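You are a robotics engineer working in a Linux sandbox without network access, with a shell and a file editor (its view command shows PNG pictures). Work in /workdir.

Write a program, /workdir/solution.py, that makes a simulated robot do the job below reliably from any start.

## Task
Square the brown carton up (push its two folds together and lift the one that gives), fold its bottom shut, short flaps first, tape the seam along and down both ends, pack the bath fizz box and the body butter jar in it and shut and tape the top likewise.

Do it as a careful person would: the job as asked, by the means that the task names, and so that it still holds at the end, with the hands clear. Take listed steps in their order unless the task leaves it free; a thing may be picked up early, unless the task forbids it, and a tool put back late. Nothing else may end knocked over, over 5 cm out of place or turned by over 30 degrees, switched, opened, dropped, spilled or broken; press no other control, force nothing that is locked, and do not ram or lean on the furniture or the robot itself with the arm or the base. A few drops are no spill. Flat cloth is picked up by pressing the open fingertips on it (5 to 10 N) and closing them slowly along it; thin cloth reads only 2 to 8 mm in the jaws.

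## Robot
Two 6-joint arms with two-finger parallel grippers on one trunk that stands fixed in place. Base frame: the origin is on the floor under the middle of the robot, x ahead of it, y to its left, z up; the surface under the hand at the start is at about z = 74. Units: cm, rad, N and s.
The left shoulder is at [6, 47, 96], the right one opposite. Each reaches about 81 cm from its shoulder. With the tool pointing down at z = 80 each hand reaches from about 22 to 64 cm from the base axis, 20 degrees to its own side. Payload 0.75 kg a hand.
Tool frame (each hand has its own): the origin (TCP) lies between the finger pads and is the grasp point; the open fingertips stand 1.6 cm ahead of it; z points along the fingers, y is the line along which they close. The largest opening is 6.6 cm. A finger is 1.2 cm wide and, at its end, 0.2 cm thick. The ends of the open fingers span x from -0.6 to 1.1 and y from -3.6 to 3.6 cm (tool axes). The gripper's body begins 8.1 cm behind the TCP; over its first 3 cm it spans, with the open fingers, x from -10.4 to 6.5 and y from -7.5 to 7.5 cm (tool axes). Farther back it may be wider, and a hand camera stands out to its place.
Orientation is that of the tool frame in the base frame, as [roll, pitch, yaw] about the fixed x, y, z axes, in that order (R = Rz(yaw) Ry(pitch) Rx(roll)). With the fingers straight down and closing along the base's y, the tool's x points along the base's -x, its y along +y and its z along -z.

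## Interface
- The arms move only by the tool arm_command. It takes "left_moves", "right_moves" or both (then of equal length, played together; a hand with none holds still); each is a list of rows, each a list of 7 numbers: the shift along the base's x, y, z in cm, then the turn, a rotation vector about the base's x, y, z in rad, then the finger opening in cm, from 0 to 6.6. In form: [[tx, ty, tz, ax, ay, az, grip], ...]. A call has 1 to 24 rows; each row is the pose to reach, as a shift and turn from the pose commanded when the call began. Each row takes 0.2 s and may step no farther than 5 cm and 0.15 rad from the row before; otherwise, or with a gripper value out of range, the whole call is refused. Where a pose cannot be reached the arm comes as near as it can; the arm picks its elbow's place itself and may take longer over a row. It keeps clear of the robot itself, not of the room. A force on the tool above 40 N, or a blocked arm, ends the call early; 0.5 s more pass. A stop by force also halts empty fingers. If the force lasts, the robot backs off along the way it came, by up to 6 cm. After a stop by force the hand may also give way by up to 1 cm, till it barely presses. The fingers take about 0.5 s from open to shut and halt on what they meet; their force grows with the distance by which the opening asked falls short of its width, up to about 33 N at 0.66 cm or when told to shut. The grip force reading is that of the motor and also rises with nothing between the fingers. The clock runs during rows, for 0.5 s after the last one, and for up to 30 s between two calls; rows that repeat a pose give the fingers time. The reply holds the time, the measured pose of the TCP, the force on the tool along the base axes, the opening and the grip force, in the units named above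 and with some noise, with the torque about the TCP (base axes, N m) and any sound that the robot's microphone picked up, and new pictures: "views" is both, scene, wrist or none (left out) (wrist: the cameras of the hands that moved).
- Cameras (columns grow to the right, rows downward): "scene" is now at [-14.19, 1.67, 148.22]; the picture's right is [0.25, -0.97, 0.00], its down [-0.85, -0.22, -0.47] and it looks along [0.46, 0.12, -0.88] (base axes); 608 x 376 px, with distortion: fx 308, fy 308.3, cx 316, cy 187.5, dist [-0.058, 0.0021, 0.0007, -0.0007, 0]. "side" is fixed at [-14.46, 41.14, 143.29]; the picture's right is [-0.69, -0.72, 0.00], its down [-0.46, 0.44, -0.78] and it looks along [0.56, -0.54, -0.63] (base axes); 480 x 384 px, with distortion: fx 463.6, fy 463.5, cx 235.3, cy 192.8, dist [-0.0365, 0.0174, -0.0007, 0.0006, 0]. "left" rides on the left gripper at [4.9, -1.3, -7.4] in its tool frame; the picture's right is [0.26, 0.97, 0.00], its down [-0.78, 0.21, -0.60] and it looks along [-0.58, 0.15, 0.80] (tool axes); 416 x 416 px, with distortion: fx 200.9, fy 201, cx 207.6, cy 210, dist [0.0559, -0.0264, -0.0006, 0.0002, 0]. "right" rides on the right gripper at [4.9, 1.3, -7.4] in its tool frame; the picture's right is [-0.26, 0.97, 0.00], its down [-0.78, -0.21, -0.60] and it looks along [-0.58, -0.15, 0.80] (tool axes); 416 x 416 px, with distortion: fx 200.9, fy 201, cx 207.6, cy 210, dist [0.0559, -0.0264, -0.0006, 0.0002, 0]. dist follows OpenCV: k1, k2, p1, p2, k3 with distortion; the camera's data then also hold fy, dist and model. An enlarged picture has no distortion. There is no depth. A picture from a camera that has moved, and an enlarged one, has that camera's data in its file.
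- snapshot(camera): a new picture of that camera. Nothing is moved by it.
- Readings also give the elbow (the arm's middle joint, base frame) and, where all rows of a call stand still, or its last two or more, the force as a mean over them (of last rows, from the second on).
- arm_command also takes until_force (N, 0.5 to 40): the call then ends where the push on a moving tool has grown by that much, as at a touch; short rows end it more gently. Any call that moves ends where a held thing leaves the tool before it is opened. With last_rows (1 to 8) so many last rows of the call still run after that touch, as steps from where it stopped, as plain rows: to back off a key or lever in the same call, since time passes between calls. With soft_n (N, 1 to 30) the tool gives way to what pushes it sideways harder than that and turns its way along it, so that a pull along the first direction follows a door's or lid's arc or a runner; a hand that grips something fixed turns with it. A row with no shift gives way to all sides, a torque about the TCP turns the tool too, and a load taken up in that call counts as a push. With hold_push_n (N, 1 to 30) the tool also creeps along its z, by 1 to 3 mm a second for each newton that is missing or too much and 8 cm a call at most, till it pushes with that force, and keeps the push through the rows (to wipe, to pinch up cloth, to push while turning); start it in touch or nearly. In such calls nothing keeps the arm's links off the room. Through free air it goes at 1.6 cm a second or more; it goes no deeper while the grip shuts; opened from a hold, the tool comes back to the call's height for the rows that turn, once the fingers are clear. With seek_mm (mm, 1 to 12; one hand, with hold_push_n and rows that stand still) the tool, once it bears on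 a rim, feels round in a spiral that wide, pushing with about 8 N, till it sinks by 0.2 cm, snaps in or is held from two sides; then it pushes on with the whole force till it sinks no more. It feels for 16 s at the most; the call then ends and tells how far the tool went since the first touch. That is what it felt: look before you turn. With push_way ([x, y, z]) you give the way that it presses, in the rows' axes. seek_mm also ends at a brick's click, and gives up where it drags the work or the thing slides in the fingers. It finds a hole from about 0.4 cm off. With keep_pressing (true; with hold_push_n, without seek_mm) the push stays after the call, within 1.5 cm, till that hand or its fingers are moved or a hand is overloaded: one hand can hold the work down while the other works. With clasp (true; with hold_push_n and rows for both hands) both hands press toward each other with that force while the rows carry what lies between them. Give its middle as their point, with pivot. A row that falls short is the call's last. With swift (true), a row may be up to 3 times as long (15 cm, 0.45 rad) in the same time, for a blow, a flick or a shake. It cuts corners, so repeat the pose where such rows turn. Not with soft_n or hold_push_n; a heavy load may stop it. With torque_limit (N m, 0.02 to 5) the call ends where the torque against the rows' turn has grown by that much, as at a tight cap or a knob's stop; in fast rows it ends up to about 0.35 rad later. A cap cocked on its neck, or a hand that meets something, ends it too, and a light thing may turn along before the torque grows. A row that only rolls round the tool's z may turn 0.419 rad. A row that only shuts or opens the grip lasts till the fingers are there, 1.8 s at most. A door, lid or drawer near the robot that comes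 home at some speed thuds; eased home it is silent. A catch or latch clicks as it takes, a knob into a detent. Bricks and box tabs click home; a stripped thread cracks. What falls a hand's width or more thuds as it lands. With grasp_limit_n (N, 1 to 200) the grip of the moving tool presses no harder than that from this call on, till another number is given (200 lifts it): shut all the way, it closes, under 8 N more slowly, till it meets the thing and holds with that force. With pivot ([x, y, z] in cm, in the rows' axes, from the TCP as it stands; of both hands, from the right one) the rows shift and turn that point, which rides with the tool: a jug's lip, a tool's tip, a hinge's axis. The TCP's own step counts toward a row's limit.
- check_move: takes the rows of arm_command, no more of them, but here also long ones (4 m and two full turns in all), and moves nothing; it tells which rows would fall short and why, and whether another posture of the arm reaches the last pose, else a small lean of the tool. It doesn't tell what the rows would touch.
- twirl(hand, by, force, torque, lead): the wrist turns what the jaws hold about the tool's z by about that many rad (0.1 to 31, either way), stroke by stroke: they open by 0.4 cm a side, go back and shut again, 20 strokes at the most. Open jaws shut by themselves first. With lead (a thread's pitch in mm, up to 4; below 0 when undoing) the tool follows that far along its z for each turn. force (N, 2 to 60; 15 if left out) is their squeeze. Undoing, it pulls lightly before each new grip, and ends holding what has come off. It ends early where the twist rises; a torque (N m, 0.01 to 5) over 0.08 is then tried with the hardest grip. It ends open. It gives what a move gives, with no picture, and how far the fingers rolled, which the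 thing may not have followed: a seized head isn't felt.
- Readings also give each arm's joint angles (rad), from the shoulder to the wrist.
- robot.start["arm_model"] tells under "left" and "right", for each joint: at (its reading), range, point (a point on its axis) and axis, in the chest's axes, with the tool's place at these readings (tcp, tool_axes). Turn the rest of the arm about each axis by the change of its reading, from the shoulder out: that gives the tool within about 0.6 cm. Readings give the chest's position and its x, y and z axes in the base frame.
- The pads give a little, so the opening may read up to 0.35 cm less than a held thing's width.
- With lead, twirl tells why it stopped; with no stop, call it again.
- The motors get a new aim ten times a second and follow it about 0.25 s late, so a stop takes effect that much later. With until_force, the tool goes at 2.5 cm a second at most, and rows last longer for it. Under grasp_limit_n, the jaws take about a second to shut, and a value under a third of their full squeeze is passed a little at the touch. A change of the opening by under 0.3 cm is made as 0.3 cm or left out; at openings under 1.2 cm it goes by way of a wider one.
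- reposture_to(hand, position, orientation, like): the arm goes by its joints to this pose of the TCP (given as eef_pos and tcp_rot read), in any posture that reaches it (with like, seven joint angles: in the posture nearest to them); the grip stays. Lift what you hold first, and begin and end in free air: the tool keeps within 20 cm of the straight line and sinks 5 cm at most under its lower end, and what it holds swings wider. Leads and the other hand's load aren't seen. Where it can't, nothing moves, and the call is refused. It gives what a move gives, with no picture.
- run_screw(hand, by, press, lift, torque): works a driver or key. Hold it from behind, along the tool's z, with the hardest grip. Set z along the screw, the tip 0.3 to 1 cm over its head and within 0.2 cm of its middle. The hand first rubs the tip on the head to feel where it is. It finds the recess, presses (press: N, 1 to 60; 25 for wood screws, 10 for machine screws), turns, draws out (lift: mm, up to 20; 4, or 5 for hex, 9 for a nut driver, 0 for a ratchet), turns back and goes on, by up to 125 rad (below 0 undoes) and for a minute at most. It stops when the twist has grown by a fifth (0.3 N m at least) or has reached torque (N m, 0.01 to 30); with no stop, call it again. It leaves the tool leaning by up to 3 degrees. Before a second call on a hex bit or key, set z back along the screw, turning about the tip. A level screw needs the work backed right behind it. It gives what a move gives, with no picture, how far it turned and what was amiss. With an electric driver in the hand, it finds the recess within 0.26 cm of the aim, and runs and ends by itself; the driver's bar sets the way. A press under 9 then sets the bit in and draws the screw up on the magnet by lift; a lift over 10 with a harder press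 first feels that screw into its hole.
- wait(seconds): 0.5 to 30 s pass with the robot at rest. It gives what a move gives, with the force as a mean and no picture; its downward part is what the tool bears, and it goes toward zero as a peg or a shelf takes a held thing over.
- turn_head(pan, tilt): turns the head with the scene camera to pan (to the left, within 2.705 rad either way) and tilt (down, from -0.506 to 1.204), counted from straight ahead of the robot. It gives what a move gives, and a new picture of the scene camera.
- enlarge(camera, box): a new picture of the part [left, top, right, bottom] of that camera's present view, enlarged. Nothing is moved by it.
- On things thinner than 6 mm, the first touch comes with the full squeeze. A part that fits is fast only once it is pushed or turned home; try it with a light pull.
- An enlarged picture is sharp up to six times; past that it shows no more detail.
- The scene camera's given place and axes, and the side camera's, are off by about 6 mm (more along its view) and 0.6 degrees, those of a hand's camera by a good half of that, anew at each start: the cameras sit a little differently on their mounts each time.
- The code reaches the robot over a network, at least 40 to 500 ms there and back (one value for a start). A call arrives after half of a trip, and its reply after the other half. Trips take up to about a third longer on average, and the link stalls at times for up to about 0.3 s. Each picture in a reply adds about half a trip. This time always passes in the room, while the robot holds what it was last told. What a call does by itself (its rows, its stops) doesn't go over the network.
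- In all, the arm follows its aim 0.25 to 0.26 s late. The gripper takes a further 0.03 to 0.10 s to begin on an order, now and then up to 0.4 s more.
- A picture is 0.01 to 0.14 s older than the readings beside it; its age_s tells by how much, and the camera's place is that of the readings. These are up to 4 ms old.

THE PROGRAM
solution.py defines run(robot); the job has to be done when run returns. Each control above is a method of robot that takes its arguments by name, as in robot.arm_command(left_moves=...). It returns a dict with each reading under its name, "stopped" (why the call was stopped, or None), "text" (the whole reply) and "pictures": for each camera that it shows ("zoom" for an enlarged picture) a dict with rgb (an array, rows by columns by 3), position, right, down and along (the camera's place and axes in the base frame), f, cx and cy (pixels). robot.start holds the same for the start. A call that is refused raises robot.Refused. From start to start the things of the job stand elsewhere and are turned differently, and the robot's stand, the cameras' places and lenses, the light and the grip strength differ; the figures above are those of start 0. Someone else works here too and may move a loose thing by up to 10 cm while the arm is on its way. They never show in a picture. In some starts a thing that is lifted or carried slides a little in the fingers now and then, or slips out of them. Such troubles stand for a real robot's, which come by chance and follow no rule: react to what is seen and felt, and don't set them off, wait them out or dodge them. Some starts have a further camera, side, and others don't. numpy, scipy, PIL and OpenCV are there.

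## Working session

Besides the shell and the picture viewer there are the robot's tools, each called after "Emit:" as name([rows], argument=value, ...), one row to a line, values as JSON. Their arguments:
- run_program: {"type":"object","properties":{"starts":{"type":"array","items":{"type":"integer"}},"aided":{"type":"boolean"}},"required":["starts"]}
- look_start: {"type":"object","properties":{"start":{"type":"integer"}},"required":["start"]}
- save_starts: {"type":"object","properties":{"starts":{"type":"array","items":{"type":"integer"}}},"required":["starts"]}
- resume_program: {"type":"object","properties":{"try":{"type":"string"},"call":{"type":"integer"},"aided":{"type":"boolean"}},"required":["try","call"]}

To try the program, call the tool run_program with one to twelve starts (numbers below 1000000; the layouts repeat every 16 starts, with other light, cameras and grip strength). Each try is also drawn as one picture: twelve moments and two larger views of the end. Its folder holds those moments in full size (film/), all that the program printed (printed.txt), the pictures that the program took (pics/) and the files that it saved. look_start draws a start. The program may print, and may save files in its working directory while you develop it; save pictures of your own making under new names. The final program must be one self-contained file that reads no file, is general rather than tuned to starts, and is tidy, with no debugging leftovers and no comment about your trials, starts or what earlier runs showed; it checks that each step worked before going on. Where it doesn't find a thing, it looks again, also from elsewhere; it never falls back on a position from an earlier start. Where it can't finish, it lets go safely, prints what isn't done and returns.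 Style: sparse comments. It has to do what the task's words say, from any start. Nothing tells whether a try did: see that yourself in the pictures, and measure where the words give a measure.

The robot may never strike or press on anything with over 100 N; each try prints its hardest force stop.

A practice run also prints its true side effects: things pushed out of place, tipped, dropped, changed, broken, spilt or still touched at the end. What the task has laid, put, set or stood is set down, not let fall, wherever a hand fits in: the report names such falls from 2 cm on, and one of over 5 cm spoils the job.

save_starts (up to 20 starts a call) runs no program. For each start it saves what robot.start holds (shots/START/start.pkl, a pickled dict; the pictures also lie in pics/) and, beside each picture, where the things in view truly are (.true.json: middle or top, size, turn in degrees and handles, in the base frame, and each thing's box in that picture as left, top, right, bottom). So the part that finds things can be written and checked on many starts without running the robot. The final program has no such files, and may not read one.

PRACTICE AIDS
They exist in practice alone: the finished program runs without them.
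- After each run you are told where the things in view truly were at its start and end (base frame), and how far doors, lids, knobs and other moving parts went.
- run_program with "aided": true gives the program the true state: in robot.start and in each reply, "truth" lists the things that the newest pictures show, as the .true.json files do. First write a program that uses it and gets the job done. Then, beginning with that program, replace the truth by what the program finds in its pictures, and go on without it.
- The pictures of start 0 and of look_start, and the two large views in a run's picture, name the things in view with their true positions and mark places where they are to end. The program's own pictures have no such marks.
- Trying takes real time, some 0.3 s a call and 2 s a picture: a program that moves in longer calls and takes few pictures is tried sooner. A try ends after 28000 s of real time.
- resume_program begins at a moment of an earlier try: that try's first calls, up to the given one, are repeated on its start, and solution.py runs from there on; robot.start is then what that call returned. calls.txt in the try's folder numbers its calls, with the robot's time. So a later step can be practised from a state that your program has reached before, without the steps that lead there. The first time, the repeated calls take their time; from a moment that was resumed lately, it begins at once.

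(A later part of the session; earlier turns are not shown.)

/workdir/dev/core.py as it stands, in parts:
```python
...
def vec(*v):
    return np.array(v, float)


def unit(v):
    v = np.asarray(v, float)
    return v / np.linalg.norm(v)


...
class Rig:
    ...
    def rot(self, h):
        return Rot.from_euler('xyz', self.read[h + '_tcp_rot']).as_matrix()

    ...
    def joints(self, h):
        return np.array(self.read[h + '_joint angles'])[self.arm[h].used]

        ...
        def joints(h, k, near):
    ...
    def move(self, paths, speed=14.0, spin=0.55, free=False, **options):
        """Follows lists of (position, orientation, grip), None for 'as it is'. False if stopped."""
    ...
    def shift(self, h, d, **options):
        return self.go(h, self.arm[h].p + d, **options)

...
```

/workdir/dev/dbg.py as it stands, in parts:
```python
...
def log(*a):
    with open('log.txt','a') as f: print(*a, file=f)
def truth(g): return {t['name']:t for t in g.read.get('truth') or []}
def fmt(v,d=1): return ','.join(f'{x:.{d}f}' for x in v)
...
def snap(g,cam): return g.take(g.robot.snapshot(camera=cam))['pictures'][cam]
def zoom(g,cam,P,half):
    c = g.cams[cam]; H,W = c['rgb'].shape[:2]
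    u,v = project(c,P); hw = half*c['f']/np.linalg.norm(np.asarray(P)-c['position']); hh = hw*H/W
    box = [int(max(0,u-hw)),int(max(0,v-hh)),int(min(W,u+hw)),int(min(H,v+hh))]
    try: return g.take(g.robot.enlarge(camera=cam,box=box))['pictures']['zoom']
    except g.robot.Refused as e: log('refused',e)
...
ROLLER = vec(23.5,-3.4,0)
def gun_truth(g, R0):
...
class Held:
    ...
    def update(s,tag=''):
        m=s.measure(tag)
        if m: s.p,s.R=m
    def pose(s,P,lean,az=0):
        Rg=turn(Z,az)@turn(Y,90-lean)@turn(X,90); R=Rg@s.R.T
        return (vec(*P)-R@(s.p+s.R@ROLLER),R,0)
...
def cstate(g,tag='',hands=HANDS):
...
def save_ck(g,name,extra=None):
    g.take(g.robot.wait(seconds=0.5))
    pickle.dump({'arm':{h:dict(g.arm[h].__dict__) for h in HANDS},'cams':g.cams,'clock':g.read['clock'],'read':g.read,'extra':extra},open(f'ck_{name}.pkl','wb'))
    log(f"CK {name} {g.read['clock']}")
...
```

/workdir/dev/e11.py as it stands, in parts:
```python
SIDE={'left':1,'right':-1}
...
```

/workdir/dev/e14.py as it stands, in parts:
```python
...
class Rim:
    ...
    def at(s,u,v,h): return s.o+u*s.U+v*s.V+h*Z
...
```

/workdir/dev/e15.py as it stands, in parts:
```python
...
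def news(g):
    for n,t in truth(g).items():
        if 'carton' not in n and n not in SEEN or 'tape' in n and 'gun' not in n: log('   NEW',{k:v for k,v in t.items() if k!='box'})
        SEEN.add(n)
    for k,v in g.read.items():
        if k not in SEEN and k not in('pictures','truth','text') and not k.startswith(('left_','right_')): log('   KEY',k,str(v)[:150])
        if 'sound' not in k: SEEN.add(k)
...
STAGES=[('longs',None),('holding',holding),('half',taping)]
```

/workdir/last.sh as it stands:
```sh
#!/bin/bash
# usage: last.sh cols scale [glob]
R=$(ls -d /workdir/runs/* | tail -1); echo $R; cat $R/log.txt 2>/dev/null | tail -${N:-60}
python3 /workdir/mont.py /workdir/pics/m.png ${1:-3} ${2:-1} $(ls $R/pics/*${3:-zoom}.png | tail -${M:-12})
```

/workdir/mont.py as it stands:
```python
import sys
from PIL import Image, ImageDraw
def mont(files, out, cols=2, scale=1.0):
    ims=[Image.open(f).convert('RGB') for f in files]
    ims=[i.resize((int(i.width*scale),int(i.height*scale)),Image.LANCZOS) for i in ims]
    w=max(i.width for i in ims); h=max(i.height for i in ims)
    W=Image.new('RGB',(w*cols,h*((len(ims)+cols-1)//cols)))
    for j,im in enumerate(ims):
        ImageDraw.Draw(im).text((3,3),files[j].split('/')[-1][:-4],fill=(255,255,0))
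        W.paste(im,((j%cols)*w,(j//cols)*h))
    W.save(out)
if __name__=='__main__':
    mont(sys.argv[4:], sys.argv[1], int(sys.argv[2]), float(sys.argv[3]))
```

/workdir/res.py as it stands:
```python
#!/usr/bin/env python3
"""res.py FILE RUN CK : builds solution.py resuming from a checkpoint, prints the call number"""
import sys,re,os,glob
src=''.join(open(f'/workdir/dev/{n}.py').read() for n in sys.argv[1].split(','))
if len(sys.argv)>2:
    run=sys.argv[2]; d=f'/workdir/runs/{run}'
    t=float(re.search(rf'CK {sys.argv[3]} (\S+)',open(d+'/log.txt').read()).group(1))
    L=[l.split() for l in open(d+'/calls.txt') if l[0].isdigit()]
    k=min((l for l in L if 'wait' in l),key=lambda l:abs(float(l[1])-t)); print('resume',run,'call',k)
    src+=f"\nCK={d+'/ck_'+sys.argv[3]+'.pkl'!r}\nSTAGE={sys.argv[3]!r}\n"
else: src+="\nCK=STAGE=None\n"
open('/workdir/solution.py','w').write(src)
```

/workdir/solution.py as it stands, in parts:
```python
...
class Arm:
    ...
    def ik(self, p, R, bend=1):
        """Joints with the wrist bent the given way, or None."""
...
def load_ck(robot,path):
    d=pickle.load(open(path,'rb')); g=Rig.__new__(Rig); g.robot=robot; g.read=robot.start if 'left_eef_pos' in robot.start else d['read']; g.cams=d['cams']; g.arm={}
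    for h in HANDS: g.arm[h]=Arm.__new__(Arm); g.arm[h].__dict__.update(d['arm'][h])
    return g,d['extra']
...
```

```bash
cd /workdir && N=60 ./last.sh 4 0.7 | cut -c1-260; ls runs/032_start44/pics
```

```text
/workdir/runs/032_start44
rim t=190 c=31.9,-5.9,85.9 e1=-0.98,0.21,-0.00 top=0.00,-0.00,-1.00 th=90 B[37 41 86 86] T[1 2 0 0] | l 33.8,2.5,102.3 e=0.2,0.3,0.5 F=1,-1,-7 | r 34.1,-14.8,102.1 e=0.2,-0.1,0.3 F=-0,3,-8 
hold 4 t=212 c=32.0,-5.8,85.9 e1=-0.98,0.20,0.00 top=-0.00,-0.00,-1.00 th=90 B[43 85 89 89] T[1 2 0 0] | l 25.9,-3.1,94.0 e=0.1,-0.1,0.2 F=1,-3,7 | r 34.4,-8.1,90.8 e=-0.0,0.4,0.3 F=3,2,8 
hold 1.5 t=213 c=31.9,-5.8,85.9 e1=-0.98,0.19,0.00 top=-0.00,-0.00,-1.00 th=90 B[74 86 90 89] T[0 2 0 0] | l 25.8,-4.1,91.9 e=0.2,-0.1,0.6 F=-6,19,3 | r 34.4,-8.1,90.7 e=-0.0,0.4,0.3 F=2,1,7 
hold 0.3 t=214 c=32.0,-6.0,85.9 e1=-0.98,0.19,0.00 top=0.00,0.00,-1.00 th=89 B[87 87 90 90] T[0 3 0 0] | l 25.9,-4.6,91.0 e=0.3,-0.0,0.9 F=-5,19,6 | r 34.3,-8.2,90.5 e=-0.1,0.4,0.1 F=0,-2,6 
hold -0.5 t=215 c=32.0,-6.2,85.9 e1=-0.98,0.18,-0.00 top=0.00,0.00,-1.00 th=88 B[90 89 90 90] T[-1 4 0 0] | l 25.9,-4.9,90.8 e=0.3,-0.3,1.5 F=0,-5,18 | r 34.3,-8.2,90.4 e=-0.1,0.3,0.0 F=2,-0,6 
alone t=217 c=32.0,-6.2,85.9 e1=-0.99,0.17,0.00 top=-0.00,0.00,-1.00 th=88 B[90 88 90 90] T[-1 4 0 0] | l 25.9,-4.9,90.8 e=0.3,-0.3,1.5 F=-1,2,16 | r 34.3,-9.3,102.5 e=0.1,0.2,0.1 F=-0,1,-7 
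   gun lifted roller=55.4,-45.4,84.2 axis=0.61,0.08,0.79 dR=1.1,-0.7,-0.8 droller=0.1,-0.2,0.0
holding t=239 c=32.0,-6.2,85.9 e1=-0.99,0.17,-0.00 top=0.00,0.00,-1.00 th=88 B[90 88 90 90] T[-1 4 0 -] | l 25.9,-4.9,90.8 e=0.3,-0.3,1.5 F=-2,3,15 | r 39.1,-44.6,94.7 e=-0.2,0.4,-0.4 F=0,-1,-13 
CK holding 240.2
rim t=240 c=32.0,-6.2,85.9 e1=-0.99,0.17,-0.00 top=0.00,0.00,-1.00 th=88 B[90 88 90 90] T[-1 4 0 -] | l 25.9,-4.9,90.8 e=0.3,-0.3,1.5 F=-1,3,16 | r 39.1,-44.6,94.7 e=-0.2,0.4,-0.4 F=-0,-1,-12 
   gun upright roller=37.9,-22.3,95.8 axis=-0.21,-0.98,-0.05 dR=1.0,3.5,-0.3 droller=1.2,-0.1,0.6
   gun far roller=45.8,-8.9,84.2 axis=-0.17,-0.99,-0.00 dR=-0.1,0.1,-0.8 droller=0.1,-0.3,-0.0
touch t=251 c=32.0,-6.2,85.9 e1=-0.99,0.17,-0.00 top=0.00,0.00,-1.00 th=88 B[90 88 90 90] T[-1 4 0 -] | l 25.9,-4.9,90.8 e=0.3,-0.3,1.5 F=-2,3,16 | r 51.9,-8.2,101.0 e=0.1,-0.2,-0.2 F=24,10,-2 
   NEW {'name': 'bath fizz box', 'centre': [46.5, 24.7, 77.4], 'size': [12.5, 4.8, 5.0], 'yaw': -86.0, 'tilt': 0, 'foot_top_z': [74.9, 79.9]}
   NEW {'name': 'body butter jar', 'centre': [37.4, 24.5, 77.6], 'size': [5.7, 5.7, 5.4], 'yaw': -89.0, 'tilt': 0, 'foot_top_z': [74.9, 80.3]}
   NEW {'name': 'red tape gun', 'centre': [52.4, -10.0, 96.5], 'size': [30.7, 12.5, 5.8], 'yaw': 170.0, 'tilt': 90, 'foot_top_z': [80.0, 112.9], 'handles': [[53.2, -10.1, 105.9]]}
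   NEW {'name': 'order board', 'centre': [41.7, 24.6, 74.4], 'size': [15.0, 17.0, 0.9], 'yaw': -89.0, 'tilt': 0, 'foot_top_z': [74.0, 74.9]}
   KEY stopped None
   KEY clock 251.3
   KEY right joints allow a turn about the tool's z of [0.873, -5.061]
   KEY chest position [-0.01, -0.03, 95.99]
   KEY chest axes [[1.0, 0.0, 0.0001], [0.0, 1.0, 0.0], [-0.0001, 0.0, 1.0]]
   KEY head pan, tilt [-0.251, 0.848]
      roller u,v,h=12.1,-0.2,-5.7 lean=-15 axis=-0.18,-0.98,0.00
press t=252 c=32.0,-6.2,85.9 e1=-0.99,0.17,-0.00 top=0.00,0.00,-1.00 th=88 B[90 88 90 90] T[-1 4 0 -] | l 25.9,-4.9,90.8 e=0.3,-0.3,1.5 F=-1,3,16 | r 51.7,-8.3,101.1 e=0.4,-0.3,-0.1 F=24,9,-2 
      roller u,v,h=12.0,-0.1,-5.7 lean=-15 axis=-0.18,-0.98,-0.00
up t=254 c=32.0,-6.2,85.9 e1=-0.99,0.17,-0.00 top=0.00,0.00,-1.00 th=88 B[90 88 90 90] T[-1 4 0 0] | l 25.9,-4.9,90.8 e=0.3,-0.3,1.5 F=-3,2,15 | r 51.6,-8.4,104.0 e=0.2,-0.4,-0.2 F=3,1,-12 
      roller u,v,h=12.0,-0.6,-2.9 lean=-14 axis=-0.16,-0.99,-0.00
up t=256 c=32.0,-6.2,85.9 e1=-0.99,0.17,-0.00 top=0.00,0.00,-1.00 th=88 B[90 88 90 90] T[-1 4 0 0] | l 25.9,-4.9,90.8 e=0.3,-0.3,1.5 F=-0,3,16 | r 50.6,-8.2,107.8 e=0.2,-0.4,0.2 F=12,4,-5 
      roller u,v,h=12.0,-0.5,0.6 lean=-11 axis=-0.13,-0.99,-0.00
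corner t=258 c=32.0,-6.2,85.9 e1=-0.99,0.17,-0.00 top=0.00,0.00,-1.00 th=88 B[90 88 90 90] T[-1 4 0 0] | l 25.9,-4.9,90.8 e=0.3,-0.3,1.5 F=-1,3,14 | r 48.4,-7.6,109.3 e=0.0,-0.2,0.4 F=20,10,3 
      roller u,v,h=10.6,0.1,1.7 lean=-8 axis=-0.20,-0.98,0.00
top t=260 c=32.0,-6.2,85.9 e1=-0.98,0.17,-0.00 top=0.00,0.00,-1.00 th=88 B[90 89 90 90] T[-1 4 0 0] | l 25.9,-4.9,90.8 e=0.3,-0.3,1.5 F=-1,3,14 | r 42.8,-6.5,109.7 e=-0.1,-0.0,0.6 F=16,10,3 
      roller u,v,h=5.7,0.0,1.9 lean=-6 axis=-0.14,-0.99,-0.01
top t=262 c=32.0,-6.2,85.9 e1=-0.98,0.17,-0.00 top=0.00,0.00,-1.00 th=88 B[90 89 90 90] T[-1 4 0 0] | l 25.9,-4.9,90.8 e=0.3,-0.3,1.5 F=-1,2,15 | r 36.8,-5.5,110.2 e=-0.2,-0.0,0.7 F=14,10,2 
      roller u,v,h=0.9,-0.1,2.0 lean=-1 axis=-0.14,-0.99,-0.00
half t=262 c=32.0,-6.2,85.9 e1=-0.98,0.17,-0.00 top=0.00,0.00,-1.00 th=88 B[90 89 90 90] T[-1 4 0 0] | l 25.9,-4.9,90.8 e=0.3,-0.3,1.5 F=-1,2,15 | r 36.8,-5.5,110.2 e=-0.2,-0.0,0.7 F=14,10,2 
CK half 264.1
165_zoom.json
165_zoom.png
171_scene.json
171_scene.png
178_scene.json
178_scene.png
179_scene.json
179_scene.png
181_scene.json
181_scene.png
183_scene.json
183_scene.png
188_right.json
188_right.png
194_zoom.json
194_zoom.png
196_zoom.json
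196_zoom.png
197_right.json
197_right.png
198_scene.json
198_scene.png
```

View /workdir/pics/m.png

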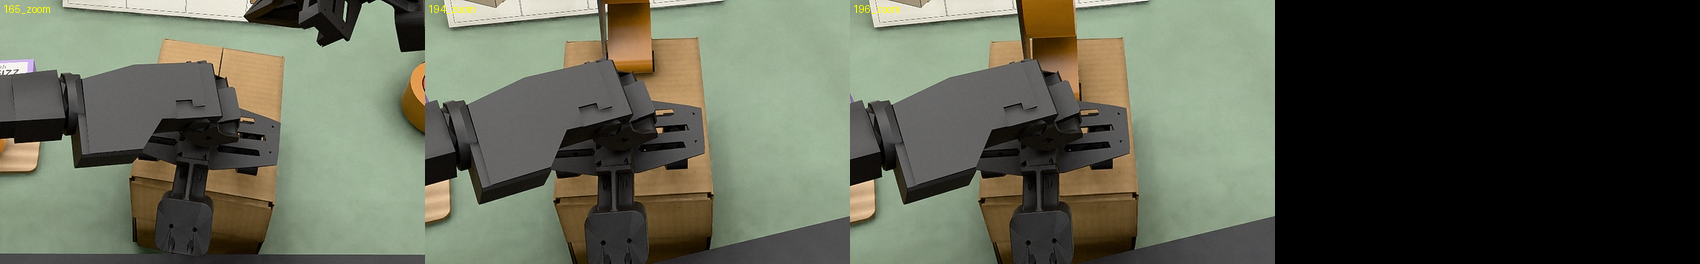

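```bash
cd /workdir && python3 mont.py pics/m.png 3 1.3 runs/032_start44/pics/188_right.png runs/032_start44/pics/197_right.png runs/032_start44/pics/198_scene.png; ls runs/032_start44/film runs/032_start44
```

```text
runs/032_start44:
calls.txt
ck_half.pkl
ck_holding.pkl
film
film.png
log.txt
pics
printed.txt
solution.py
truth.jsonl

runs/032_start44/film:
00_80s.png
01_92s.png
02_109s.png
03_128s.png
04_143s.png
05_160s.png
06_190s.png
07_211s.png
08_226s.png
09_239s.png
10_260s.png
11_264s.png
```

View /workdir/pics/m.png

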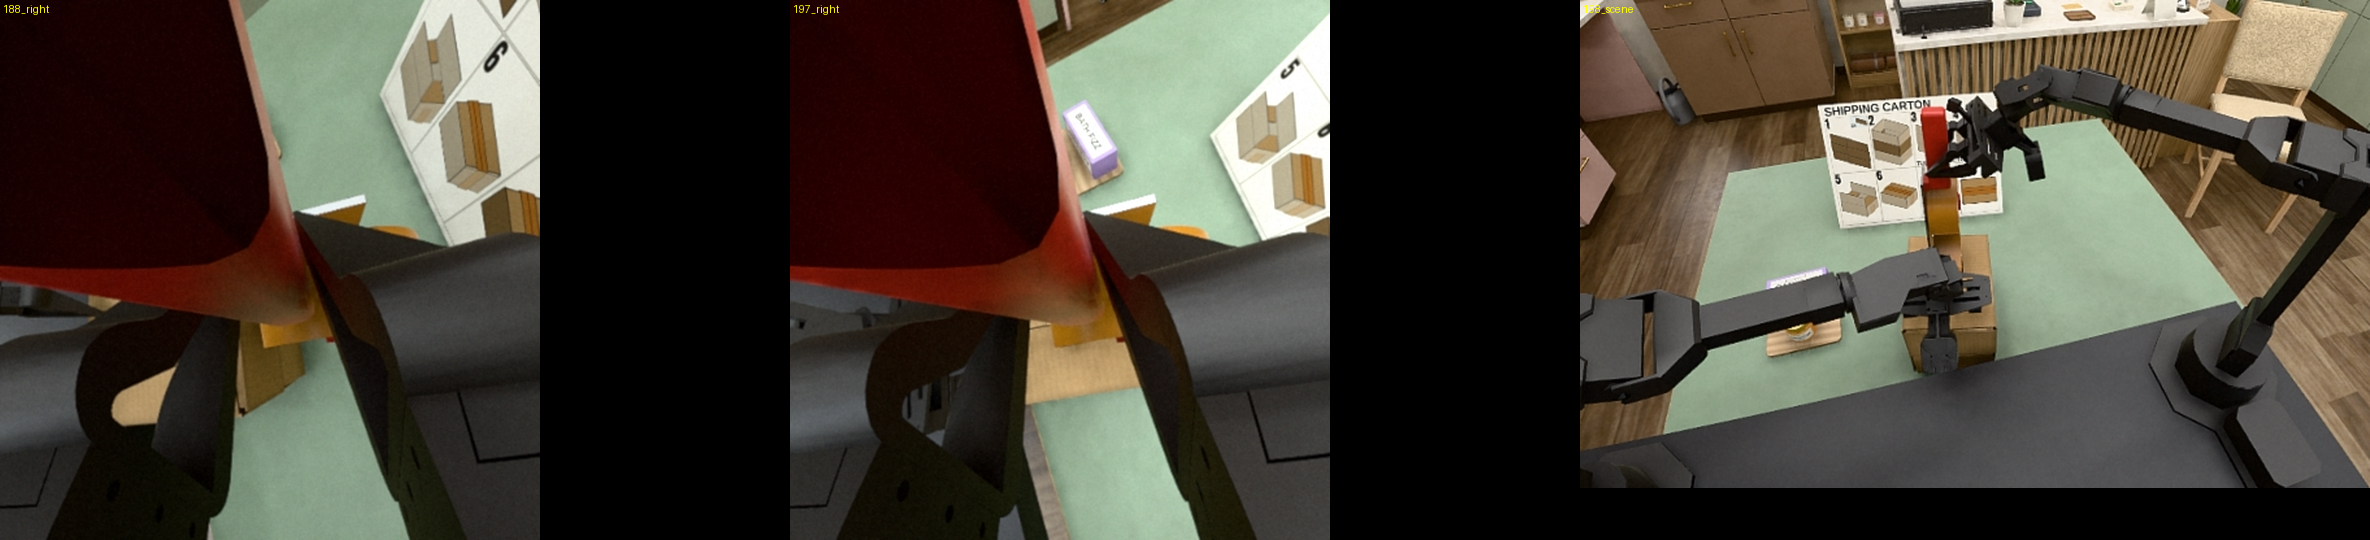

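View /workdir/runs/032_start44/film.png

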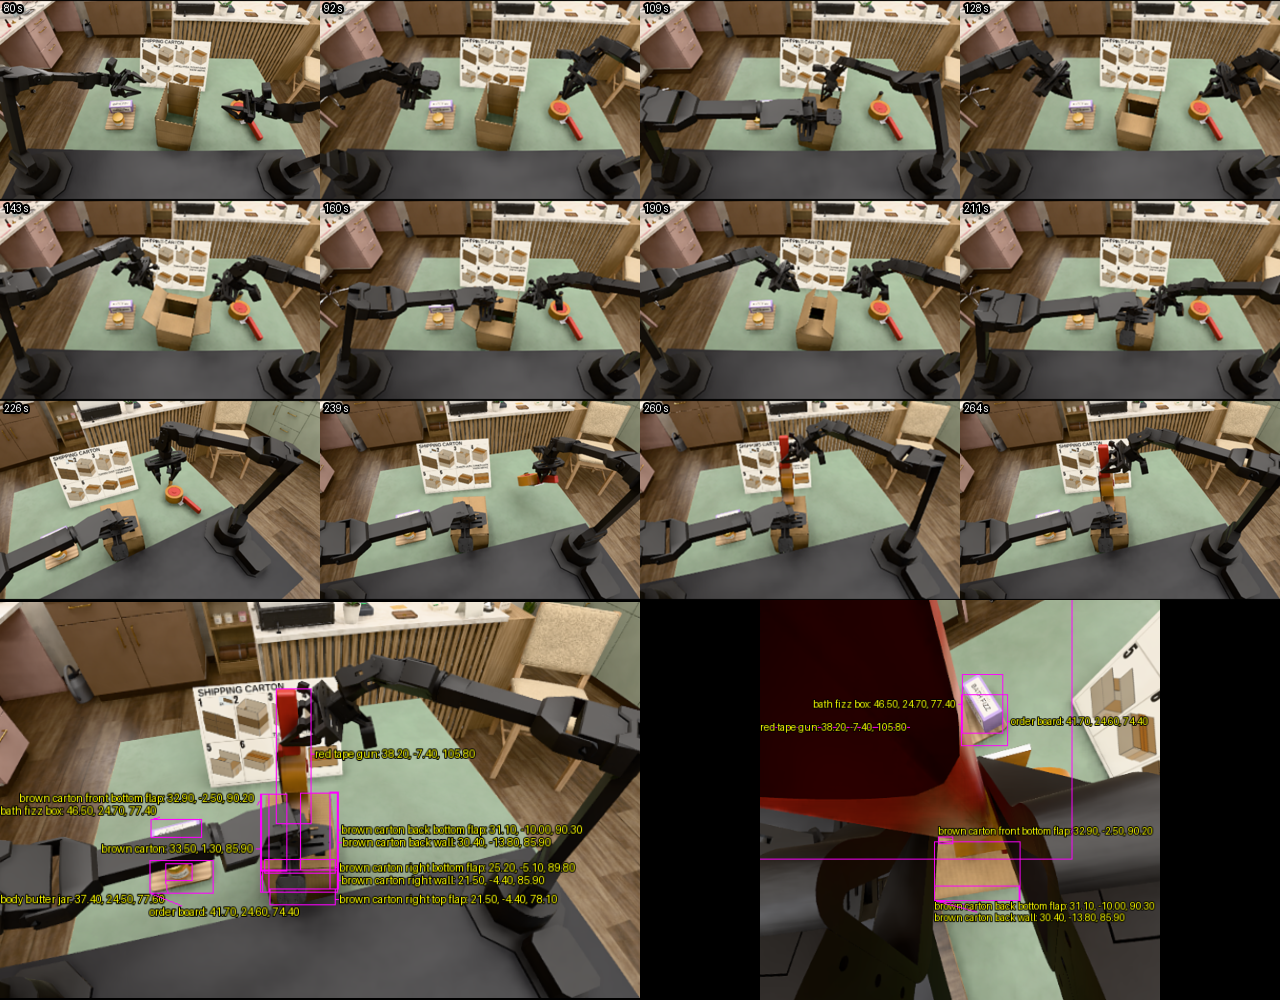

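```bash
cd /workdir && python3 -c "
from PIL import Image
a=Image.open('runs/032_start44/pics/197_right.png').crop((160,130,330,330)).resize((680,800),Image.LANCZOS)
b=Image.open('runs/032_start44/pics/188_right.png').crop((160,130,330,330)).resize((680,800),Image.LANCZOS)
c=Image.open('runs/032_start44/pics/194_zoom.png').crop((200,0,400,230)).resize((696,800),Image.LANCZOS)
m=Image.new('RGB',(2056,800)); m.paste(b,(0,0)); m.paste(a,(680,0)); m.paste(c,(1360,0)); m.resize((1542,600)).save('pics/m.png')"; tail -5 runs/032_start44/calls.txt; python3 - <<E
import json
L=[json.loads(l) for l in open('/workdir/runs/032_start44/truth.jsonl')]
print(L[-2]['r']['text'][:1800])
E
```

```text
161 262.4 s arm_command
162 262.6 s enlarge
163 262.8 s snapshot
164 262.9 s snapshot
165 264.1 s wait
clock: 262.4
left_eef_pos: [25.3, -4.74, 92.31]
left_tcp_rot: [3.129, -0.372, -0.215]
left_force: [-1.0, 2.3, 15.0]
left_ft_torque: [0.4, -0.02, 0.07]
left_opening: 6.59
left_gripper_force: 0.2
left_joint angles: [1.33, 0.611, 0.0, 1.168, -0.351, 1.203, -1.927]
left_elbow: [11.31, 25.5, 117.1]
right_eef_pos: [36.58, -6.67, 111.22]
right_tcp_rot: [3.122, -0.866, 1.447]
right_force: [14.4, 9.9, 1.9]
right_ft_torque: [-0.08, 0.34, 0.2]
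right_opening: 2.16
right_gripper_force: 30.9
right_joint angles: [0.728, 0.068, 0.0, 1.546, 0.665, 0.909, 2.182]
right_elbow: [12.0, -41.7, 125.52]
right joints allow a turn about the tool's z of: [0.873, -5.236]
chest position: [-0.01, -0.03, 95.99]
chest axes: [[1.0, 0.0, 0.0001], [0.0, 1.0, 0.0], [-0.0001, 0.0, 1.0]]
head pan, tilt: [-0.251, 0.848]
```

View /workdir/pics/m.png

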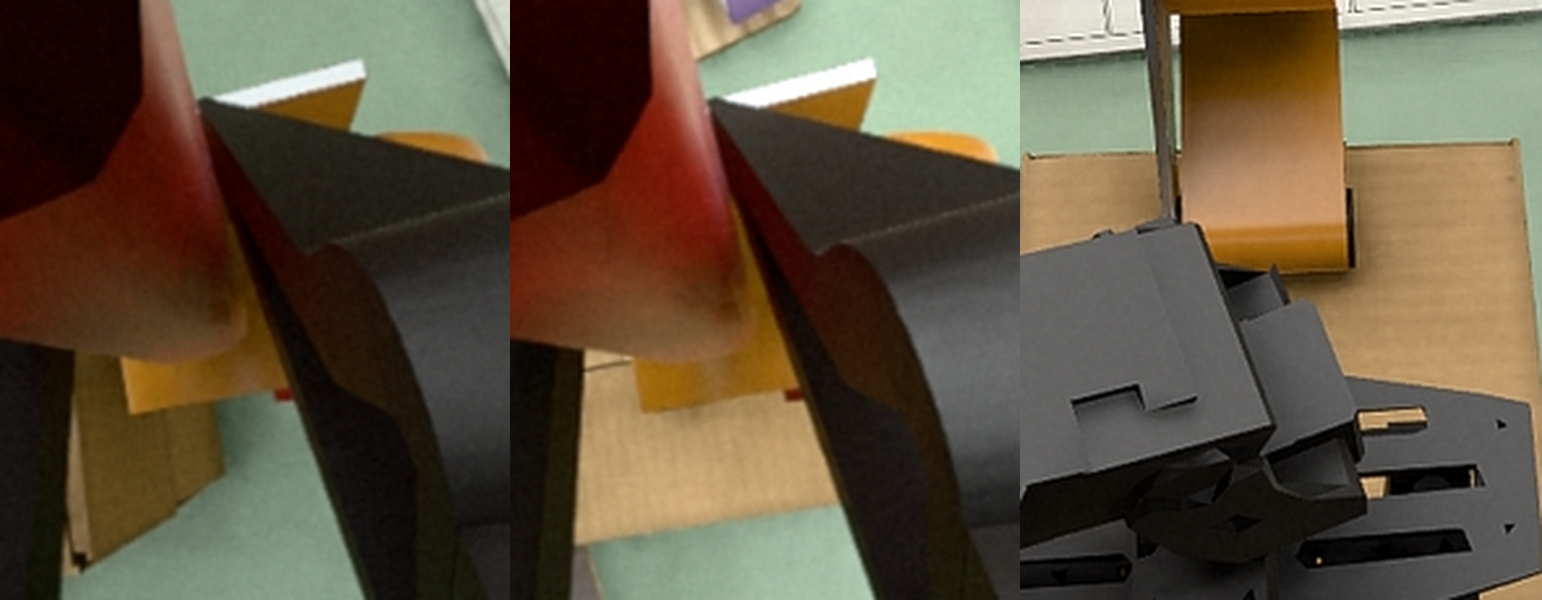

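```bash
cd /workdir && cat >> dev/e15.py <<'E'
def look_from(g,h,eye,target,up=Z):
    """hand camera at eye, looking at target"""
    k=SIDE[h]; C=np.column_stack([[0.26*k,0.97,0],[-0.78,0.21*k,-0.6],[-0.58,0.15*k,0.8]]); a=unit(target-eye); r=unit(np.cross(a,up))
    u,_,vt=np.linalg.svd(np.column_stack([r,np.cross(a,r),a])@C.T); R=u@vt
    return (eye-R@vec(4.9,-1.3*k,-7.4),R,None)
def rest(g):
    m=Rim.__new__(Rim); H=Held(g)
    m.__dict__.update(g.arm['right'].rim); az=np.degrees(np.arctan2(m.U[1],m.U[0])); H.p,H.R=g.arm['right'].gun[:2]
    snap(g,'scene'); H.update('half')
    def P(u,h,lean,v=0): return H.pose(m.at(u,v,h),lean,az)
    def step(tag,*ps,speed=4,pic=False):
        ok=g.move({'right':[P(*p) for p in ps]},speed=speed); cstate(g,tag,('right',)); news(g)
        t=gun_truth(g,g.rot('right')@H.R)
        if t: r=t[0]+t[1]@ROLLER-m.o; log(f'      roller u,v,h={r@m.U:.1f},{r@m.V:.1f},{r[2]:.1f} lean={np.degrees(np.arctan2(t[1][:,0]@m.U,-t[1][2,0])):.0f} axis={fmt(t[1][:,2],2)} q={fmt(g.joints("right"),2)}')
        if pic: zoom(g,'scene',m.c,24); snap(g,'left')
    g.shift('left',vec(-1,0,3),speed=4); cstate(g,'left up'); g.shift('left',vec(0,20,6)); cstate(g,'left off')
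    p,R,_=look_from(g,'left',m.at(4,24,14),m.at(0,0,0),up=-m.V); g.move({'left':[(p,R,6.6)]},free=True); zoom(g,'scene',m.c,24); snap(g,'left')
    step('top',(-4,1.3,8),(-8,1.3,15),pic=True)
    step('top',(-10.3,1.3,22),(-10.8,1.25,40),(-11.3,0.9,55),pic=True)
    g.arm['right'].gun=(H.p,H.R,*g.arm['right'].gun[2:])
    step('corner',(-11.6,0,62),speed=2); step('down',(-11.5,-2.5,64),speed=3); step('down',(-11.5,-5.5,66),speed=3,pic=True)
    save_ck(g,'down')
    step('tilt',(-11.7,-5.5,55)); step('tilt',(-11.9,-5.5,45),pic=True); step('away',(-13.5,-5.5,40),pic=True); step('away',(-15,-3,35),pic=True)
STAGES.append(('rest',rest))
E
./res.py core,dbg,e11,e14,e15 032_start44 half && python3 dev/mock.py 12 2>&1 | tail -20; cat dev/mock.py | head -80
```

```text
resume 032_start44 call ['165', '264.1', 's', 'wait']
Traceback (most recent call last):
  File "/workdir/dev/mock.py", line 37, in <module>
    try: runpy.run_path('/workdir/solution.py')['run'](m)
         ~~~~~~~~~~~~~~~~~~~~~~~~~~~~~~~~~~~~~~~~~~~~~^^^
  File "/workdir/solution.py", line 484, in run
    f(g); snap(g,'scene'); cstate(g,name); save_ck(g,name)
    ~^^^
  File "/workdir/solution.py", line 602, in rest
    step('top',(-10.3,1.3,22),(-10.8,1.25,40),(-11.3,0.9,55),pic=True)
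    ~~~~^^^^^^^^^^^^^^^^^^^^^^^^^^^^^^^^^^^^^^^^^^^^^^^^^^^^^^^^^^^^^^
  File "/workdir/solution.py", line 595, in step
    ok=g.move({'right':[P(*p) for p in ps]},speed=speed); cstate(g,tag,('right',)); news(g)
  File "/workdir/solution.py", line 224, in move
    rows = self.plan(paths, min(speed, 20), min(spin, 0.65), free)
  File "/workdir/solution.py", line 213, in plan
    for row in self.stretch(dict(q), last, speed, spin, free):
               ~~~~~~~~~~~~^^^^^^^^^^^^^^^^^^^^^^^^^^^^^^^^^^
  File "/workdir/solution.py", line 202, in stretch
    raise Trouble('a wrist would have to flip over')
<run_path>.Trouble: a wrist would have to flip over
"""Dry run: python3 dev/mock.py START  (ideal arms, static truth)."""
import sys,os,pickle,json,copy,runpy,numpy as np
sys.path.insert(0,'/workdir/dev'); os.chdir('/workdir')
from core import *
from lay import L
class Mock:
    class Refused(Exception): pass
    def __init__(s,n):
        s.start=pickle.load(open(f'/workdir/shots/{n%16}/start.pkl','rb'))
        T=dict(L[n%16]); T.setdefault('red tape gun',{'name':'red tape gun','centre':[41,-43,76.9],'yaw':10,'tilt':0,'handles':[[32.1,-46.3,76.9]]})
        s.start['truth']=list(T.values()); s.r={k:v for k,v in s.start.items() if k not in('pictures','arm_model')}; s.r['stopped']=None; s.r['text']=''
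        s.arm={h:Arm(s.start,h) for h in HANDS}; s.q={h:np.array(s.start[h+'_joint angles'])[s.arm[h].used] for h in HANDS}
        s.cmd={h:s.arm[h].fk(s.q[h])[:2] for h in HANDS}; s.trace=[]; s.calls=0
    def put(s,h,p,R,like=None):
        a=s.arm[h]; q=a.nearest(p,R,s.q[h] if like is None else like)
        if q is None: print('MOCK miss',h,p); q=s.q[h]
        if like is None and np.abs(q-s.q[h]).max()>0.45: print('MOCK jump',h,np.round(p),np.round(q,2),np.round(s.q[h],2))
        s.q[h]=q; s.r[h+'_eef_pos']=list(p); s.r[h+'_tcp_rot']=list(Rot.from_matrix(R).as_euler('xyz')); s.r[h+'_joint angles']=list(np.insert(q,2,0))
    def reply(s,dt=0.5,pics=()):
        s.r['clock']+=dt; s.calls+=1; r=dict(s.r); r['pictures']={k:s.start['pictures'].get(k,s.start['pictures']['scene']) for k in pics}; return r
    def arm_command(s,left_moves=None,right_moves=None,**o):
        M={h:m for h,m in(('left',left_moves),('right',right_moves)) if m}; n=len(next(iter(M.values())))
        for i in range(n):
            for h,m in M.items():
                p,R=s.cmd[h]; s.put(h,p+m[i][:3],expm(m[i][3:6])@R); s.r[h+'_opening']=m[i][6]
            s.trace.append((s.calls,dict(s.q),{h:s.r[h+'_opening'] for h in HANDS}))
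        for h,m in M.items(): p,R=s.cmd[h]; s.cmd[h]=(p+m[-1][:3],expm(m[-1][3:6])@R)
        return s.reply(0.2*n+0.7)
    def reposture_to(s,hand,position,orientation,like=None):
        R=Rot.from_euler('xyz',orientation).as_matrix(); s.put(hand,np.array(position),R,np.delete(like,2)); s.cmd[hand]=(np.array(position),R); return s.reply(2)
    def snapshot(s,camera): return s.reply(.2,[camera])
    def enlarge(s,camera,box): return s.reply(.2,['zoom'])
    def turn_head(s,pan,tilt): return s.reply(1,['scene'])
    def wait(s,seconds): return s.reply(seconds)
if __name__=='__main__':
    n=int(sys.argv[1]); m=Mock(n); d=f'/tmp/mock_start{n}'; os.makedirs(d,exist_ok=True); os.chdir(d); os.system('rm -f log.txt truth.jsonl')
    try: runpy.run_path('/workdir/solution.py')['run'](m)
    finally:
        print('calls',m.calls,'clock',round(m.r['clock']))
        for h in HANDS:
            Q=np.array([t[1][h] for t in m.trace]); print(h,'qmin',Q.min(0).round(2),'qmax',Q.max(0).round(2))
        pickle.dump(m.trace,open('trace.pkl','wb'))
```

```bash
cd /workdir && cat > dev/qmap.py <<'E'
import runpy,pickle,sys,os,numpy as np
os.chdir('/tmp')
S=runpy.run_path('/workdir/solution.py'); globals().update(S)
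class R0: start={}
g,_=load_ck(R0,'/workdir/runs/032_start44/ck_half.pkl')
m=Rim.__new__(Rim); m.__dict__.update(g.arm['right'].rim); H=Held(g); H.p,H.R=g.arm['right'].gun[:2]; az=np.degrees(np.arctan2(m.U[1],m.U[0]))
print(H.p,H.R,az,m.o)
for dz in (0,-7.6):
  for u,h in ((11.5,-5.5),(10,1.3),(5,1.3),(0,1.3),(-5,1.3),(-10.5,1.3),(-11.5,-2),(-11.5,-5.5)):
    o=f'{u:5} {h:4} '
    for lean in (-15,0,15,30,45,60,75,90):
        p,R,_=H.pose(m.at(u,0,h+dz),lean,az); a=g.arm['right']; qs=[a.ik(p,R,b) for b in(1,-1)]
        q=qs[0] if qs[0] is not None else qs[1]
        o+=('      --       |' if q is None else f"{q[3]:4.1f} {q[4]:4.1f} {q[5]:4.1f}{'*' if qs[0] is not None and qs[1] is not None else ' '}|")
    print(o)
  print()
E
python3 dev/qmap.py
```

```text
[ 2.54  0.14 -2.36] [[-0.79 -0.02 -0.61]
 [-0.01  1.   -0.02]
 [ 0.61 -0.01 -0.79]] -9.906948688799734 [31.99 -6.24 89.8 ]
 11.5 -5.5  0.9  1.2  2.0*| 0.9  0.9  1.8*| 0.8  0.6  1.7*| 0.8  0.2  1.6*|-2.3  0.2 -1.7*|-2.4  0.6 -1.7*|-2.4  1.0 -1.7*|-2.4  1.4 -1.7*|
   10  1.3  0.9  1.3  2.2*| 0.8  1.0  2.0*| 0.6  0.7  2.0*| 0.3  0.4  2.1*|-1.1  0.2 -2.9*|-2.0  0.5 -2.1*|-2.2  0.9 -2.0*|-2.3  1.3 -1.9*|
    5  1.3  0.9  1.2  2.2*| 0.8  0.9  2.1*| 0.5  0.6  2.1*|-0.0  0.4  2.5 |-1.2  0.4 -2.7*|-1.8  0.7 -2.2*|-2.0  1.0 -2.0*|-2.1  1.3 -2.0*|
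    0  1.3  0.9  1.1  2.2*| 0.7  0.8  2.1*| 0.4  0.6  2.3*|-0.4  0.4  3.0*|-1.3  0.5 -2.6*|-1.7  0.8 -2.2*|-1.9  1.1 -2.1*|-2.0  1.3 -2.0*|
   -5  1.3  0.9  1.0  2.2*| 0.7  0.7  2.3*| 0.2  0.5  2.6*|-0.7  0.5 -3.0*|-1.3  0.7 -2.5*|-1.6  0.9 -2.3*|-1.8  1.2 -2.2*|-1.9  1.4 -2.1*|
-10.5  1.3  0.9  0.9  2.2*| 0.5  0.6  2.5*|-0.1  0.5  3.0*|-0.9  0.6 -2.7*|-1.3  0.8 -2.4*|-1.5  1.0 -2.3*|-1.6  1.2 -2.2*|-1.8  1.4 -2.2*|
-11.5   -2  0.9  0.8  2.1*| 0.6  0.5  2.4*| 2.9 -0.4 -0.1 |-1.0  0.6 -2.5*|-1.4  0.8 -2.3*|-1.5  1.1 -2.2*|-1.7  1.3 -2.1*|-1.7  1.5 -2.1*|
-11.5 -5.5  1.1  0.7  2.0*| 0.7  0.4  2.2*| 2.8 -0.3  0.0 |-1.2  0.5 -2.3*|-1.5  0.8 -2.1*|-1.6  1.1 -2.0*|-1.7  1.3 -2.0*|-1.8  1.5 -2.1*|

 11.5 -5.5  1.0  1.1  1.8*| 1.1  0.8  1.6*| 1.2  0.4  1.3*| 2.2  0.2  0.2*|-2.8  0.4 -1.2*|-2.6  0.8 -1.4*|-2.5  1.2 -1.5*|-2.4  1.5 -1.6*|
   10  1.3  1.0  1.1  2.0*| 0.9  0.8  1.8*| 0.9  0.5  1.7*| 0.8  0.2  1.7*|-2.3  0.3 -1.7*|-2.3  0.7 -1.7*|-2.3  1.1 -1.7*|-2.4  1.4 -1.7*|
    5  1.3  1.0  1.0  1.9*| 0.9  0.7  1.8*| 0.8  0.4  1.8*|-0.1  0.1  2.6 |-2.0  0.4 -1.9*|-2.1  0.8 -1.8*|-2.2  1.1 -1.8*|-2.2  1.4 -1.8*|
    0  1.3  1.0  0.9  1.9*| 0.9  0.7  1.9*| 0.6  0.3  2.0*|-1.0  0.2 -2.7*|-1.8  0.5 -2.0*|-1.9  0.9 -1.9*|-2.0  1.2 -1.8*|-2.0  1.4 -1.9*|
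   -5  1.3  1.1  0.8  1.9*| 0.9  0.6  2.0*| 0.3  0.3  2.4*|-1.2  0.3 -2.4*|-1.6  0.6 -2.0*|-1.8  0.9 -1.9*|-1.8  1.2 -1.9*|-1.9  1.4 -1.9*|
-10.5  1.3  1.1  0.7  2.0*| 0.8  0.4  2.2*| 2.9 -0.3 -0.0 |-1.2  0.5 -2.3*|-1.5  0.8 -2.1*|-1.6  1.0 -2.0*|-1.7  1.3 -2.0*|-1.8  1.5 -2.0*|
-11.5   -2  1.2  0.7  1.8*| 1.0  0.3  2.0*|-0.6  0.2 -2.8*|-1.5  0.5 -2.0*|-1.6  0.8 -1.9*|-1.7  1.1 -1.9*|-1.7  1.3 -1.9*|-1.8  1.5 -2.0*|
-11.5 -5.5  1.4  0.6  1.6*| 1.3  0.3  1.6*|-1.5  0.1 -1.9*|-1.7  0.5 -1.7*|-1.7  0.8 -1.7*|-1.7  1.1 -1.8*|-1.7  1.3 -1.8*|-1.8  1.5 -1.9*|
```

```bash
cd /workdir && python3 - <<'E'
s=open('dev/e15.py').read()
i=s.index("    step('top',(-4,1.3,8)"); j=s.index("STAGES.append(('rest'")
s=s[:i]+"""    step('top',(-4,1.3,3),(-8,1.3,5),pic=True)
    step('top',(-10.3,1.3,5),(-11.5,1.0,5),speed=3,pic=True)
    step('beyond',(-13,1.2,5),(-16,1.2,0),speed=3,pic=True)
    step('lift',(-16,4,-5),speed=3,pic=True)
    step('tilt',(-16,1,-15),(-16,-1,-25),speed=3,pic=True)
    step('tilt',(-17,-2,-32),speed=3,pic=True)
    step('lift',(-17,8,-15),speed=3,pic=True)
"""+s[j:]
open('dev/e15.py','w').write(s)
E
./res.py core,dbg,e11,e14,e15 032_start44 half && python3 dev/mock.py 12 2>&1 | tail -4
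```

```text
resume 032_start44 call ['165', '264.1', 's', 'wait']
calls 30 clock 37
left qmin [ 0.47 -0.15  1.12 -0.33  1.13 -2.04] qmax [1.34 0.56 1.93 1.9  1.44 0.71]
right qmin [ 0.73 -0.25  1.56  0.23  0.58  2.1 ] qmax [1.2  0.09 1.87 1.21 0.94 2.75]
```

Emit:
resume_program(try="032_start44", call=165, aided=true)

```text
start 44: the program ran to its end; ended at 302 s after 30 calls; force stops 0; side effects: order gun is still touched; picture: runs/033_start44/film.png
truly, at the start (base frame, cm): brown carton middle [34.7, -1.9, 74.2], turned -87.0 degrees; bath fizz box middle [46.5, 24.7, 77.4], turned -86.0 degrees; brown carton inside top [31.0, -2.1, 81.8], turned -87.0 degrees; body butter jar middle [37.4, 24.5, 77.6], turned -89.0 degrees; brown carton left wall middle [34.6, 1.1, 74.8], turned to 2.0 degrees (shut 90.0, open 0.0); order board middle [41.7, 24.6, 74.4], turned -89.0 degrees; brown carton left top flap middle [42.3, 1.5, 74.8], turned to 0.0 degrees (shut 90.0, open 0.0); brown carton left bottom flap middle [26.9, 0.6, 74.8], turned to 0.0 degrees (shut 90.0, open 0.0); brown carton front top flap middle [42.9, -1.5, 74.2], turned to 0.0 degrees (shut 90.0, open 0.0); brown carton front bottom flap middle [26.6, -2.4, 74.2], turned to 0.0 degrees (shut 90.0, open 0.0); brown carton back wall middle [35.6, -16.9, 75.1], turned to 178.0 degrees (shut 90.0, open 0.0); brown carton back top flap middle [43.7, -16.5, 75.1], turned to 0.0 degrees (shut 90.0, open 0.0); brown carton back bottom flap middle [27.4, -17.4, 75.1], turned to 0.0 degrees (shut 90.0, open 0.0); brown carton right wall middle [35.7, -19.9, 74.4], turned to 2.0 degrees (shut 90.0, open 0.0); brown carton right top flap middle [43.5, -19.5, 74.4], turned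 to -0.0 degrees (shut 90.0, open 0.0); brown carton right bottom flap middle [28.0, -20.3, 74.4], turned to -0.0 degrees (shut 90.0, open 0.0)
truly, at the end (base frame, cm): brown carton middle [35.7, 3.4, 85.9], turned 171.0 degrees; bath fizz box middle [46.5, 24.7, 77.4], turned -86.0 degrees; body butter jar middle [37.4, 24.5, 77.6], turned -89.0 degrees; red tape gun middle [23.2, -5.0, 110.5], turned -176.0 degrees; brown carton front bottom flap middle [35.3, 0.6, 92.7], turned to 48.7 degrees (shut 90.0, open 0.0); brown carton left bottom flap middle [41.3, -5.2, 90.0], turned to 87.0 degrees (shut 90.0, open 0.0); brown carton right bottom flap middle [27.7, -3.2, 90.0], turned to 86.9 degrees (shut 90.0, open 0.0); brown carton back bottom flap middle [33.8, -9.0, 92.8], turned to 48.2 degrees (shut 90.0, open 0.0); brown carton left wall middle [45.1, -5.8, 85.9], turned to 89.7 degrees (shut 90.0, open 0.0); brown carton front top flap middle [35.7, 3.3, 77.8], turned to 2.0 degrees (shut 90.0, open 0.0); brown carton right wall middle [24.0, -2.6, 85.9], turned to 89.7 degrees (shut 90.0, open 0.0); brown carton back wall middle [33.4, -11.8, 85.9], turned to 90.3 degrees (shut 90.0, open 0.0); brown carton left top flap middle [45.1, -5.8, 78.2], turned to 0.0 degrees (shut 90.0, open 0.0); brown carton right top flap middle [24.0, -2.6, 78.2], turned to 0.5 degrees (shut 90.0, open 0.0); order board middle [41.7, 24.6, 74.4], turned -89.0 degrees; brown carton back top flap middle [33.4, -11.7, 77.8], turned to 2.0 degrees (shut 90.0, open 0.0)
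truly, parts that move: brown carton left wall turns from 90 (shut) to 0 (open) degrees: 2 at the start, 2 to 89.9 on the way, 89.7 at the end; brown carton left top flap turns from 90 (shut) to 0 (open) degrees: 0 at the start, 0 to 0 on the way, 0 at the end; brown carton left bottom flap turns from 90 (shut) to 0 (open) degrees: 0 at the start, 0 to 90 on the way, 87 at the end; brown carton front top flap turns from 90 (shut) to 0 (open) degrees: 0 at the start, -1.1 to 5 on the way, 2 at the end; brown carton front bottom flap turns from 90 (shut) to 0 (open) degrees: 0 at the start, 0 to 90.3 on the way, 48.7 at the end; brown carton back wall turns from 90 (shut) to 0 (open) degrees: 178 at the start, 90.1 to 178 on the way, 90.3 at the end; brown carton back top flap turns from 90 (shut) to 0 (open) degrees: 0 at the start, 0 to 3.9 on the way, 2 at the end; brown carton back bottom flap turns from 90 (shut) to 0 (open) degrees: 0 at the start, 0 to 90.3 on the way, 48.2 at the end
```

```bash
cd /workdir; N=60 ./last.sh 4 0.7 | cut -c1-230; python3 mont.py pics/m2.png 4 0.9 runs/033_start44/pics/*left.png
```

```text
/workdir/runs/033_start44
   gun half roller=33.0,-6.3,91.8 axis=-0.21,-0.98,-0.00 dR=2.5,3.1,-1.2 droller=1.2,-0.3,0.6
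left up t=266 c=32.0,-6.0,85.9 e1=-0.99,0.17,-0.00 top=0.00,-0.00,-1.00 th=88 B[85 86 90 90] T[1 2 0 0] | l 24.5,-4.5,92.6 e=0.0,-0.0,0.3 F=1,1,-7 | r 36.6,-5.6,110.6 e=-0.3,-0.1,1.1 F=10,8,3 
left off t=268 c=32.0,-5.9,85.9 e1=-0.99,0.17,-0.00 top=0.00,0.00,-1.00 th=88 B[85 86 90 90] T[1 2 0 0] | l 24.4,15.5,99.0 e=-0.1,0.1,0.7 F=4,-12,1 | r 36.6,-5.6,110.6 e=-0.3,-0.1,1.1 F=9,8,2 
top t=281 c=32.0,-5.8,85.9 e1=-0.99,0.17,-0.00 top=0.00,-0.00,-1.00 th=88 B[81 82 89 89] T[2 - 0 0] | r 25.7,-3.8,111.4 e=-0.2,-0.3,1.5 F=9,8,5 
   NEW {'name': 'bath fizz box', 'centre': [46.5, 24.7, 77.4], 'size': [12.5, 4.8, 5.0], 'yaw': -86.0, 'tilt': 0, 'foot_top_z': [74.9, 79.9]}
   NEW {'name': 'body butter jar', 'centre': [37.4, 24.5, 77.6], 'size': [5.7, 5.7, 5.4], 'yaw': -89.0, 'tilt': 0, 'foot_top_z': [74.9, 80.3]}
   NEW {'name': 'red tape gun', 'centre': [27.5, -5.5, 107.0], 'size': [30.7, 12.5, 5.8], 'yaw': 13.0, 'tilt': 91, 'foot_top_z': [91.2, 122.8], 'handles': [[25.2, -5.4, 116.2]]}
   NEW {'name': 'order board', 'centre': [41.7, 24.6, 74.4], 'size': [15.0, 17.0, 0.9], 'yaw': -89.0, 'tilt': 0, 'foot_top_z': [74.0, 74.9]}
   KEY stopped None
   KEY clock 280.7
   KEY right joints allow a turn about the tool's z of [0.524, -5.411]
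   KEY chest position [-0.0, -0.03, 95.99]
   KEY chest axes [[1.0, 0.0, 0.0], [0.0, 1.0, 0.0], [0.0, 0.0, 1.0]]
   KEY head pan, tilt [-0.251, 0.848]
      roller u,v,h=-8.7,0.0,2.7 lean=4 axis=-0.12,-0.99,-0.02 q=1.02,-0.15,1.78,0.42,0.69,2.46
top t=283 c=32.0,-5.8,86.4 e1=-0.98,0.17,-0.05 top=0.05,-0.01,-1.00 th=89 B[65 65 88 88] T[2 - 0 0] | r 22.4,-3.3,111.2 e=-0.1,-0.3,1.6 F=7,11,4 
      roller u,v,h=-12.2,0.1,2.5 lean=4 axis=-0.16,-0.99,-0.02 q=1.13,-0.19,1.83,0.30,0.64,2.61
beyond t=285 c=28.7,-5.2,88.4 e1=-0.94,0.17,-0.29 top=0.29,-0.06,-0.96 th=89 B[62 63 88 88] T[1 - 0 0] | r 19.2,-2.7,110.7 e=-0.4,-0.2,1.2 F=4,13,1 
      roller u,v,h=-17.5,0.0,2.4 lean=-3 axis=-0.17,-0.99,-0.01 q=1.19,-0.20,1.84,0.34,0.66,2.70
lift t=288 c=33.3,-6.1,85.9 e1=-0.98,0.18,0.00 top=-0.00,-0.00,-1.00 th=90 B[48 48 87 87] T[1 1 0 0] | r 21.1,-2.8,112.2 e=-0.2,-0.0,0.3 F=-7,-9,-11 
      roller u,v,h=-17.1,-0.1,4.4 lean=-7 axis=-0.14,-0.99,0.00 q=1.10,-0.16,1.75,0.46,0.78,2.62
tilt t=292 c=34.5,-4.1,85.9 e1=-0.99,0.15,0.00 top=-0.00,-0.00,-1.00 th=90 B[70 84 89 89] T[5 - 0 0] | r 26.9,-3.6,105.1 e=-0.2,0.2,0.8 F=-3,-0,3 
      roller u,v,h=-16.6,0.3,0.2 lean=-27 axis=-0.14,-0.99,-0.03 q=0.81,0.04,1.83,1.05,0.92,2.17
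tilt t=294 c=34.6,-4.0,85.9 e1=-0.99,0.15,0.00 top=-0.00,-0.00,-1.00 th=90 B[76 90 90 90] T[5 2 0 0] | r 28.1,-3.5,104.0 e=0.2,0.4,2.1 F=3,4,14 
      roller u,v,h=-17.1,0.3,0.6 lean=-34 axis=-0.16,-0.99,-0.00 q=0.75,0.10,1.84,1.19,0.97,2.09
lift t=300 c=34.5,-4.2,85.9 e1=-0.99,0.15,0.00 top=-0.00,-0.00,-1.00 th=90 B[49 48 87 87] T[2 - 0 0] | r 23.1,-3.2,115.0 e=-0.1,-0.1,0.2 F=1,1,-12 
      roller u,v,h=-17.8,-1.5,8.6 lean=-16 axis=-0.10,-0.99,0.05 q=0.96,-0.10,1.61,0.66,0.98,2.56
rest t=300 c=34.5,-4.2,85.9 e1=-0.99,0.15,0.00 top=-0.00,-0.00,-1.00 th=90 B[49 48 87 87] T[2 - 0 0] | l 37.7,7.9,100.0 e=0.4,0.3,0.2 F=-2,0,4 | r 23.1,-3.2,115.0 e=-0.1,-0.1,0.2 F=1,1,-12 
CK rest 301.6
```

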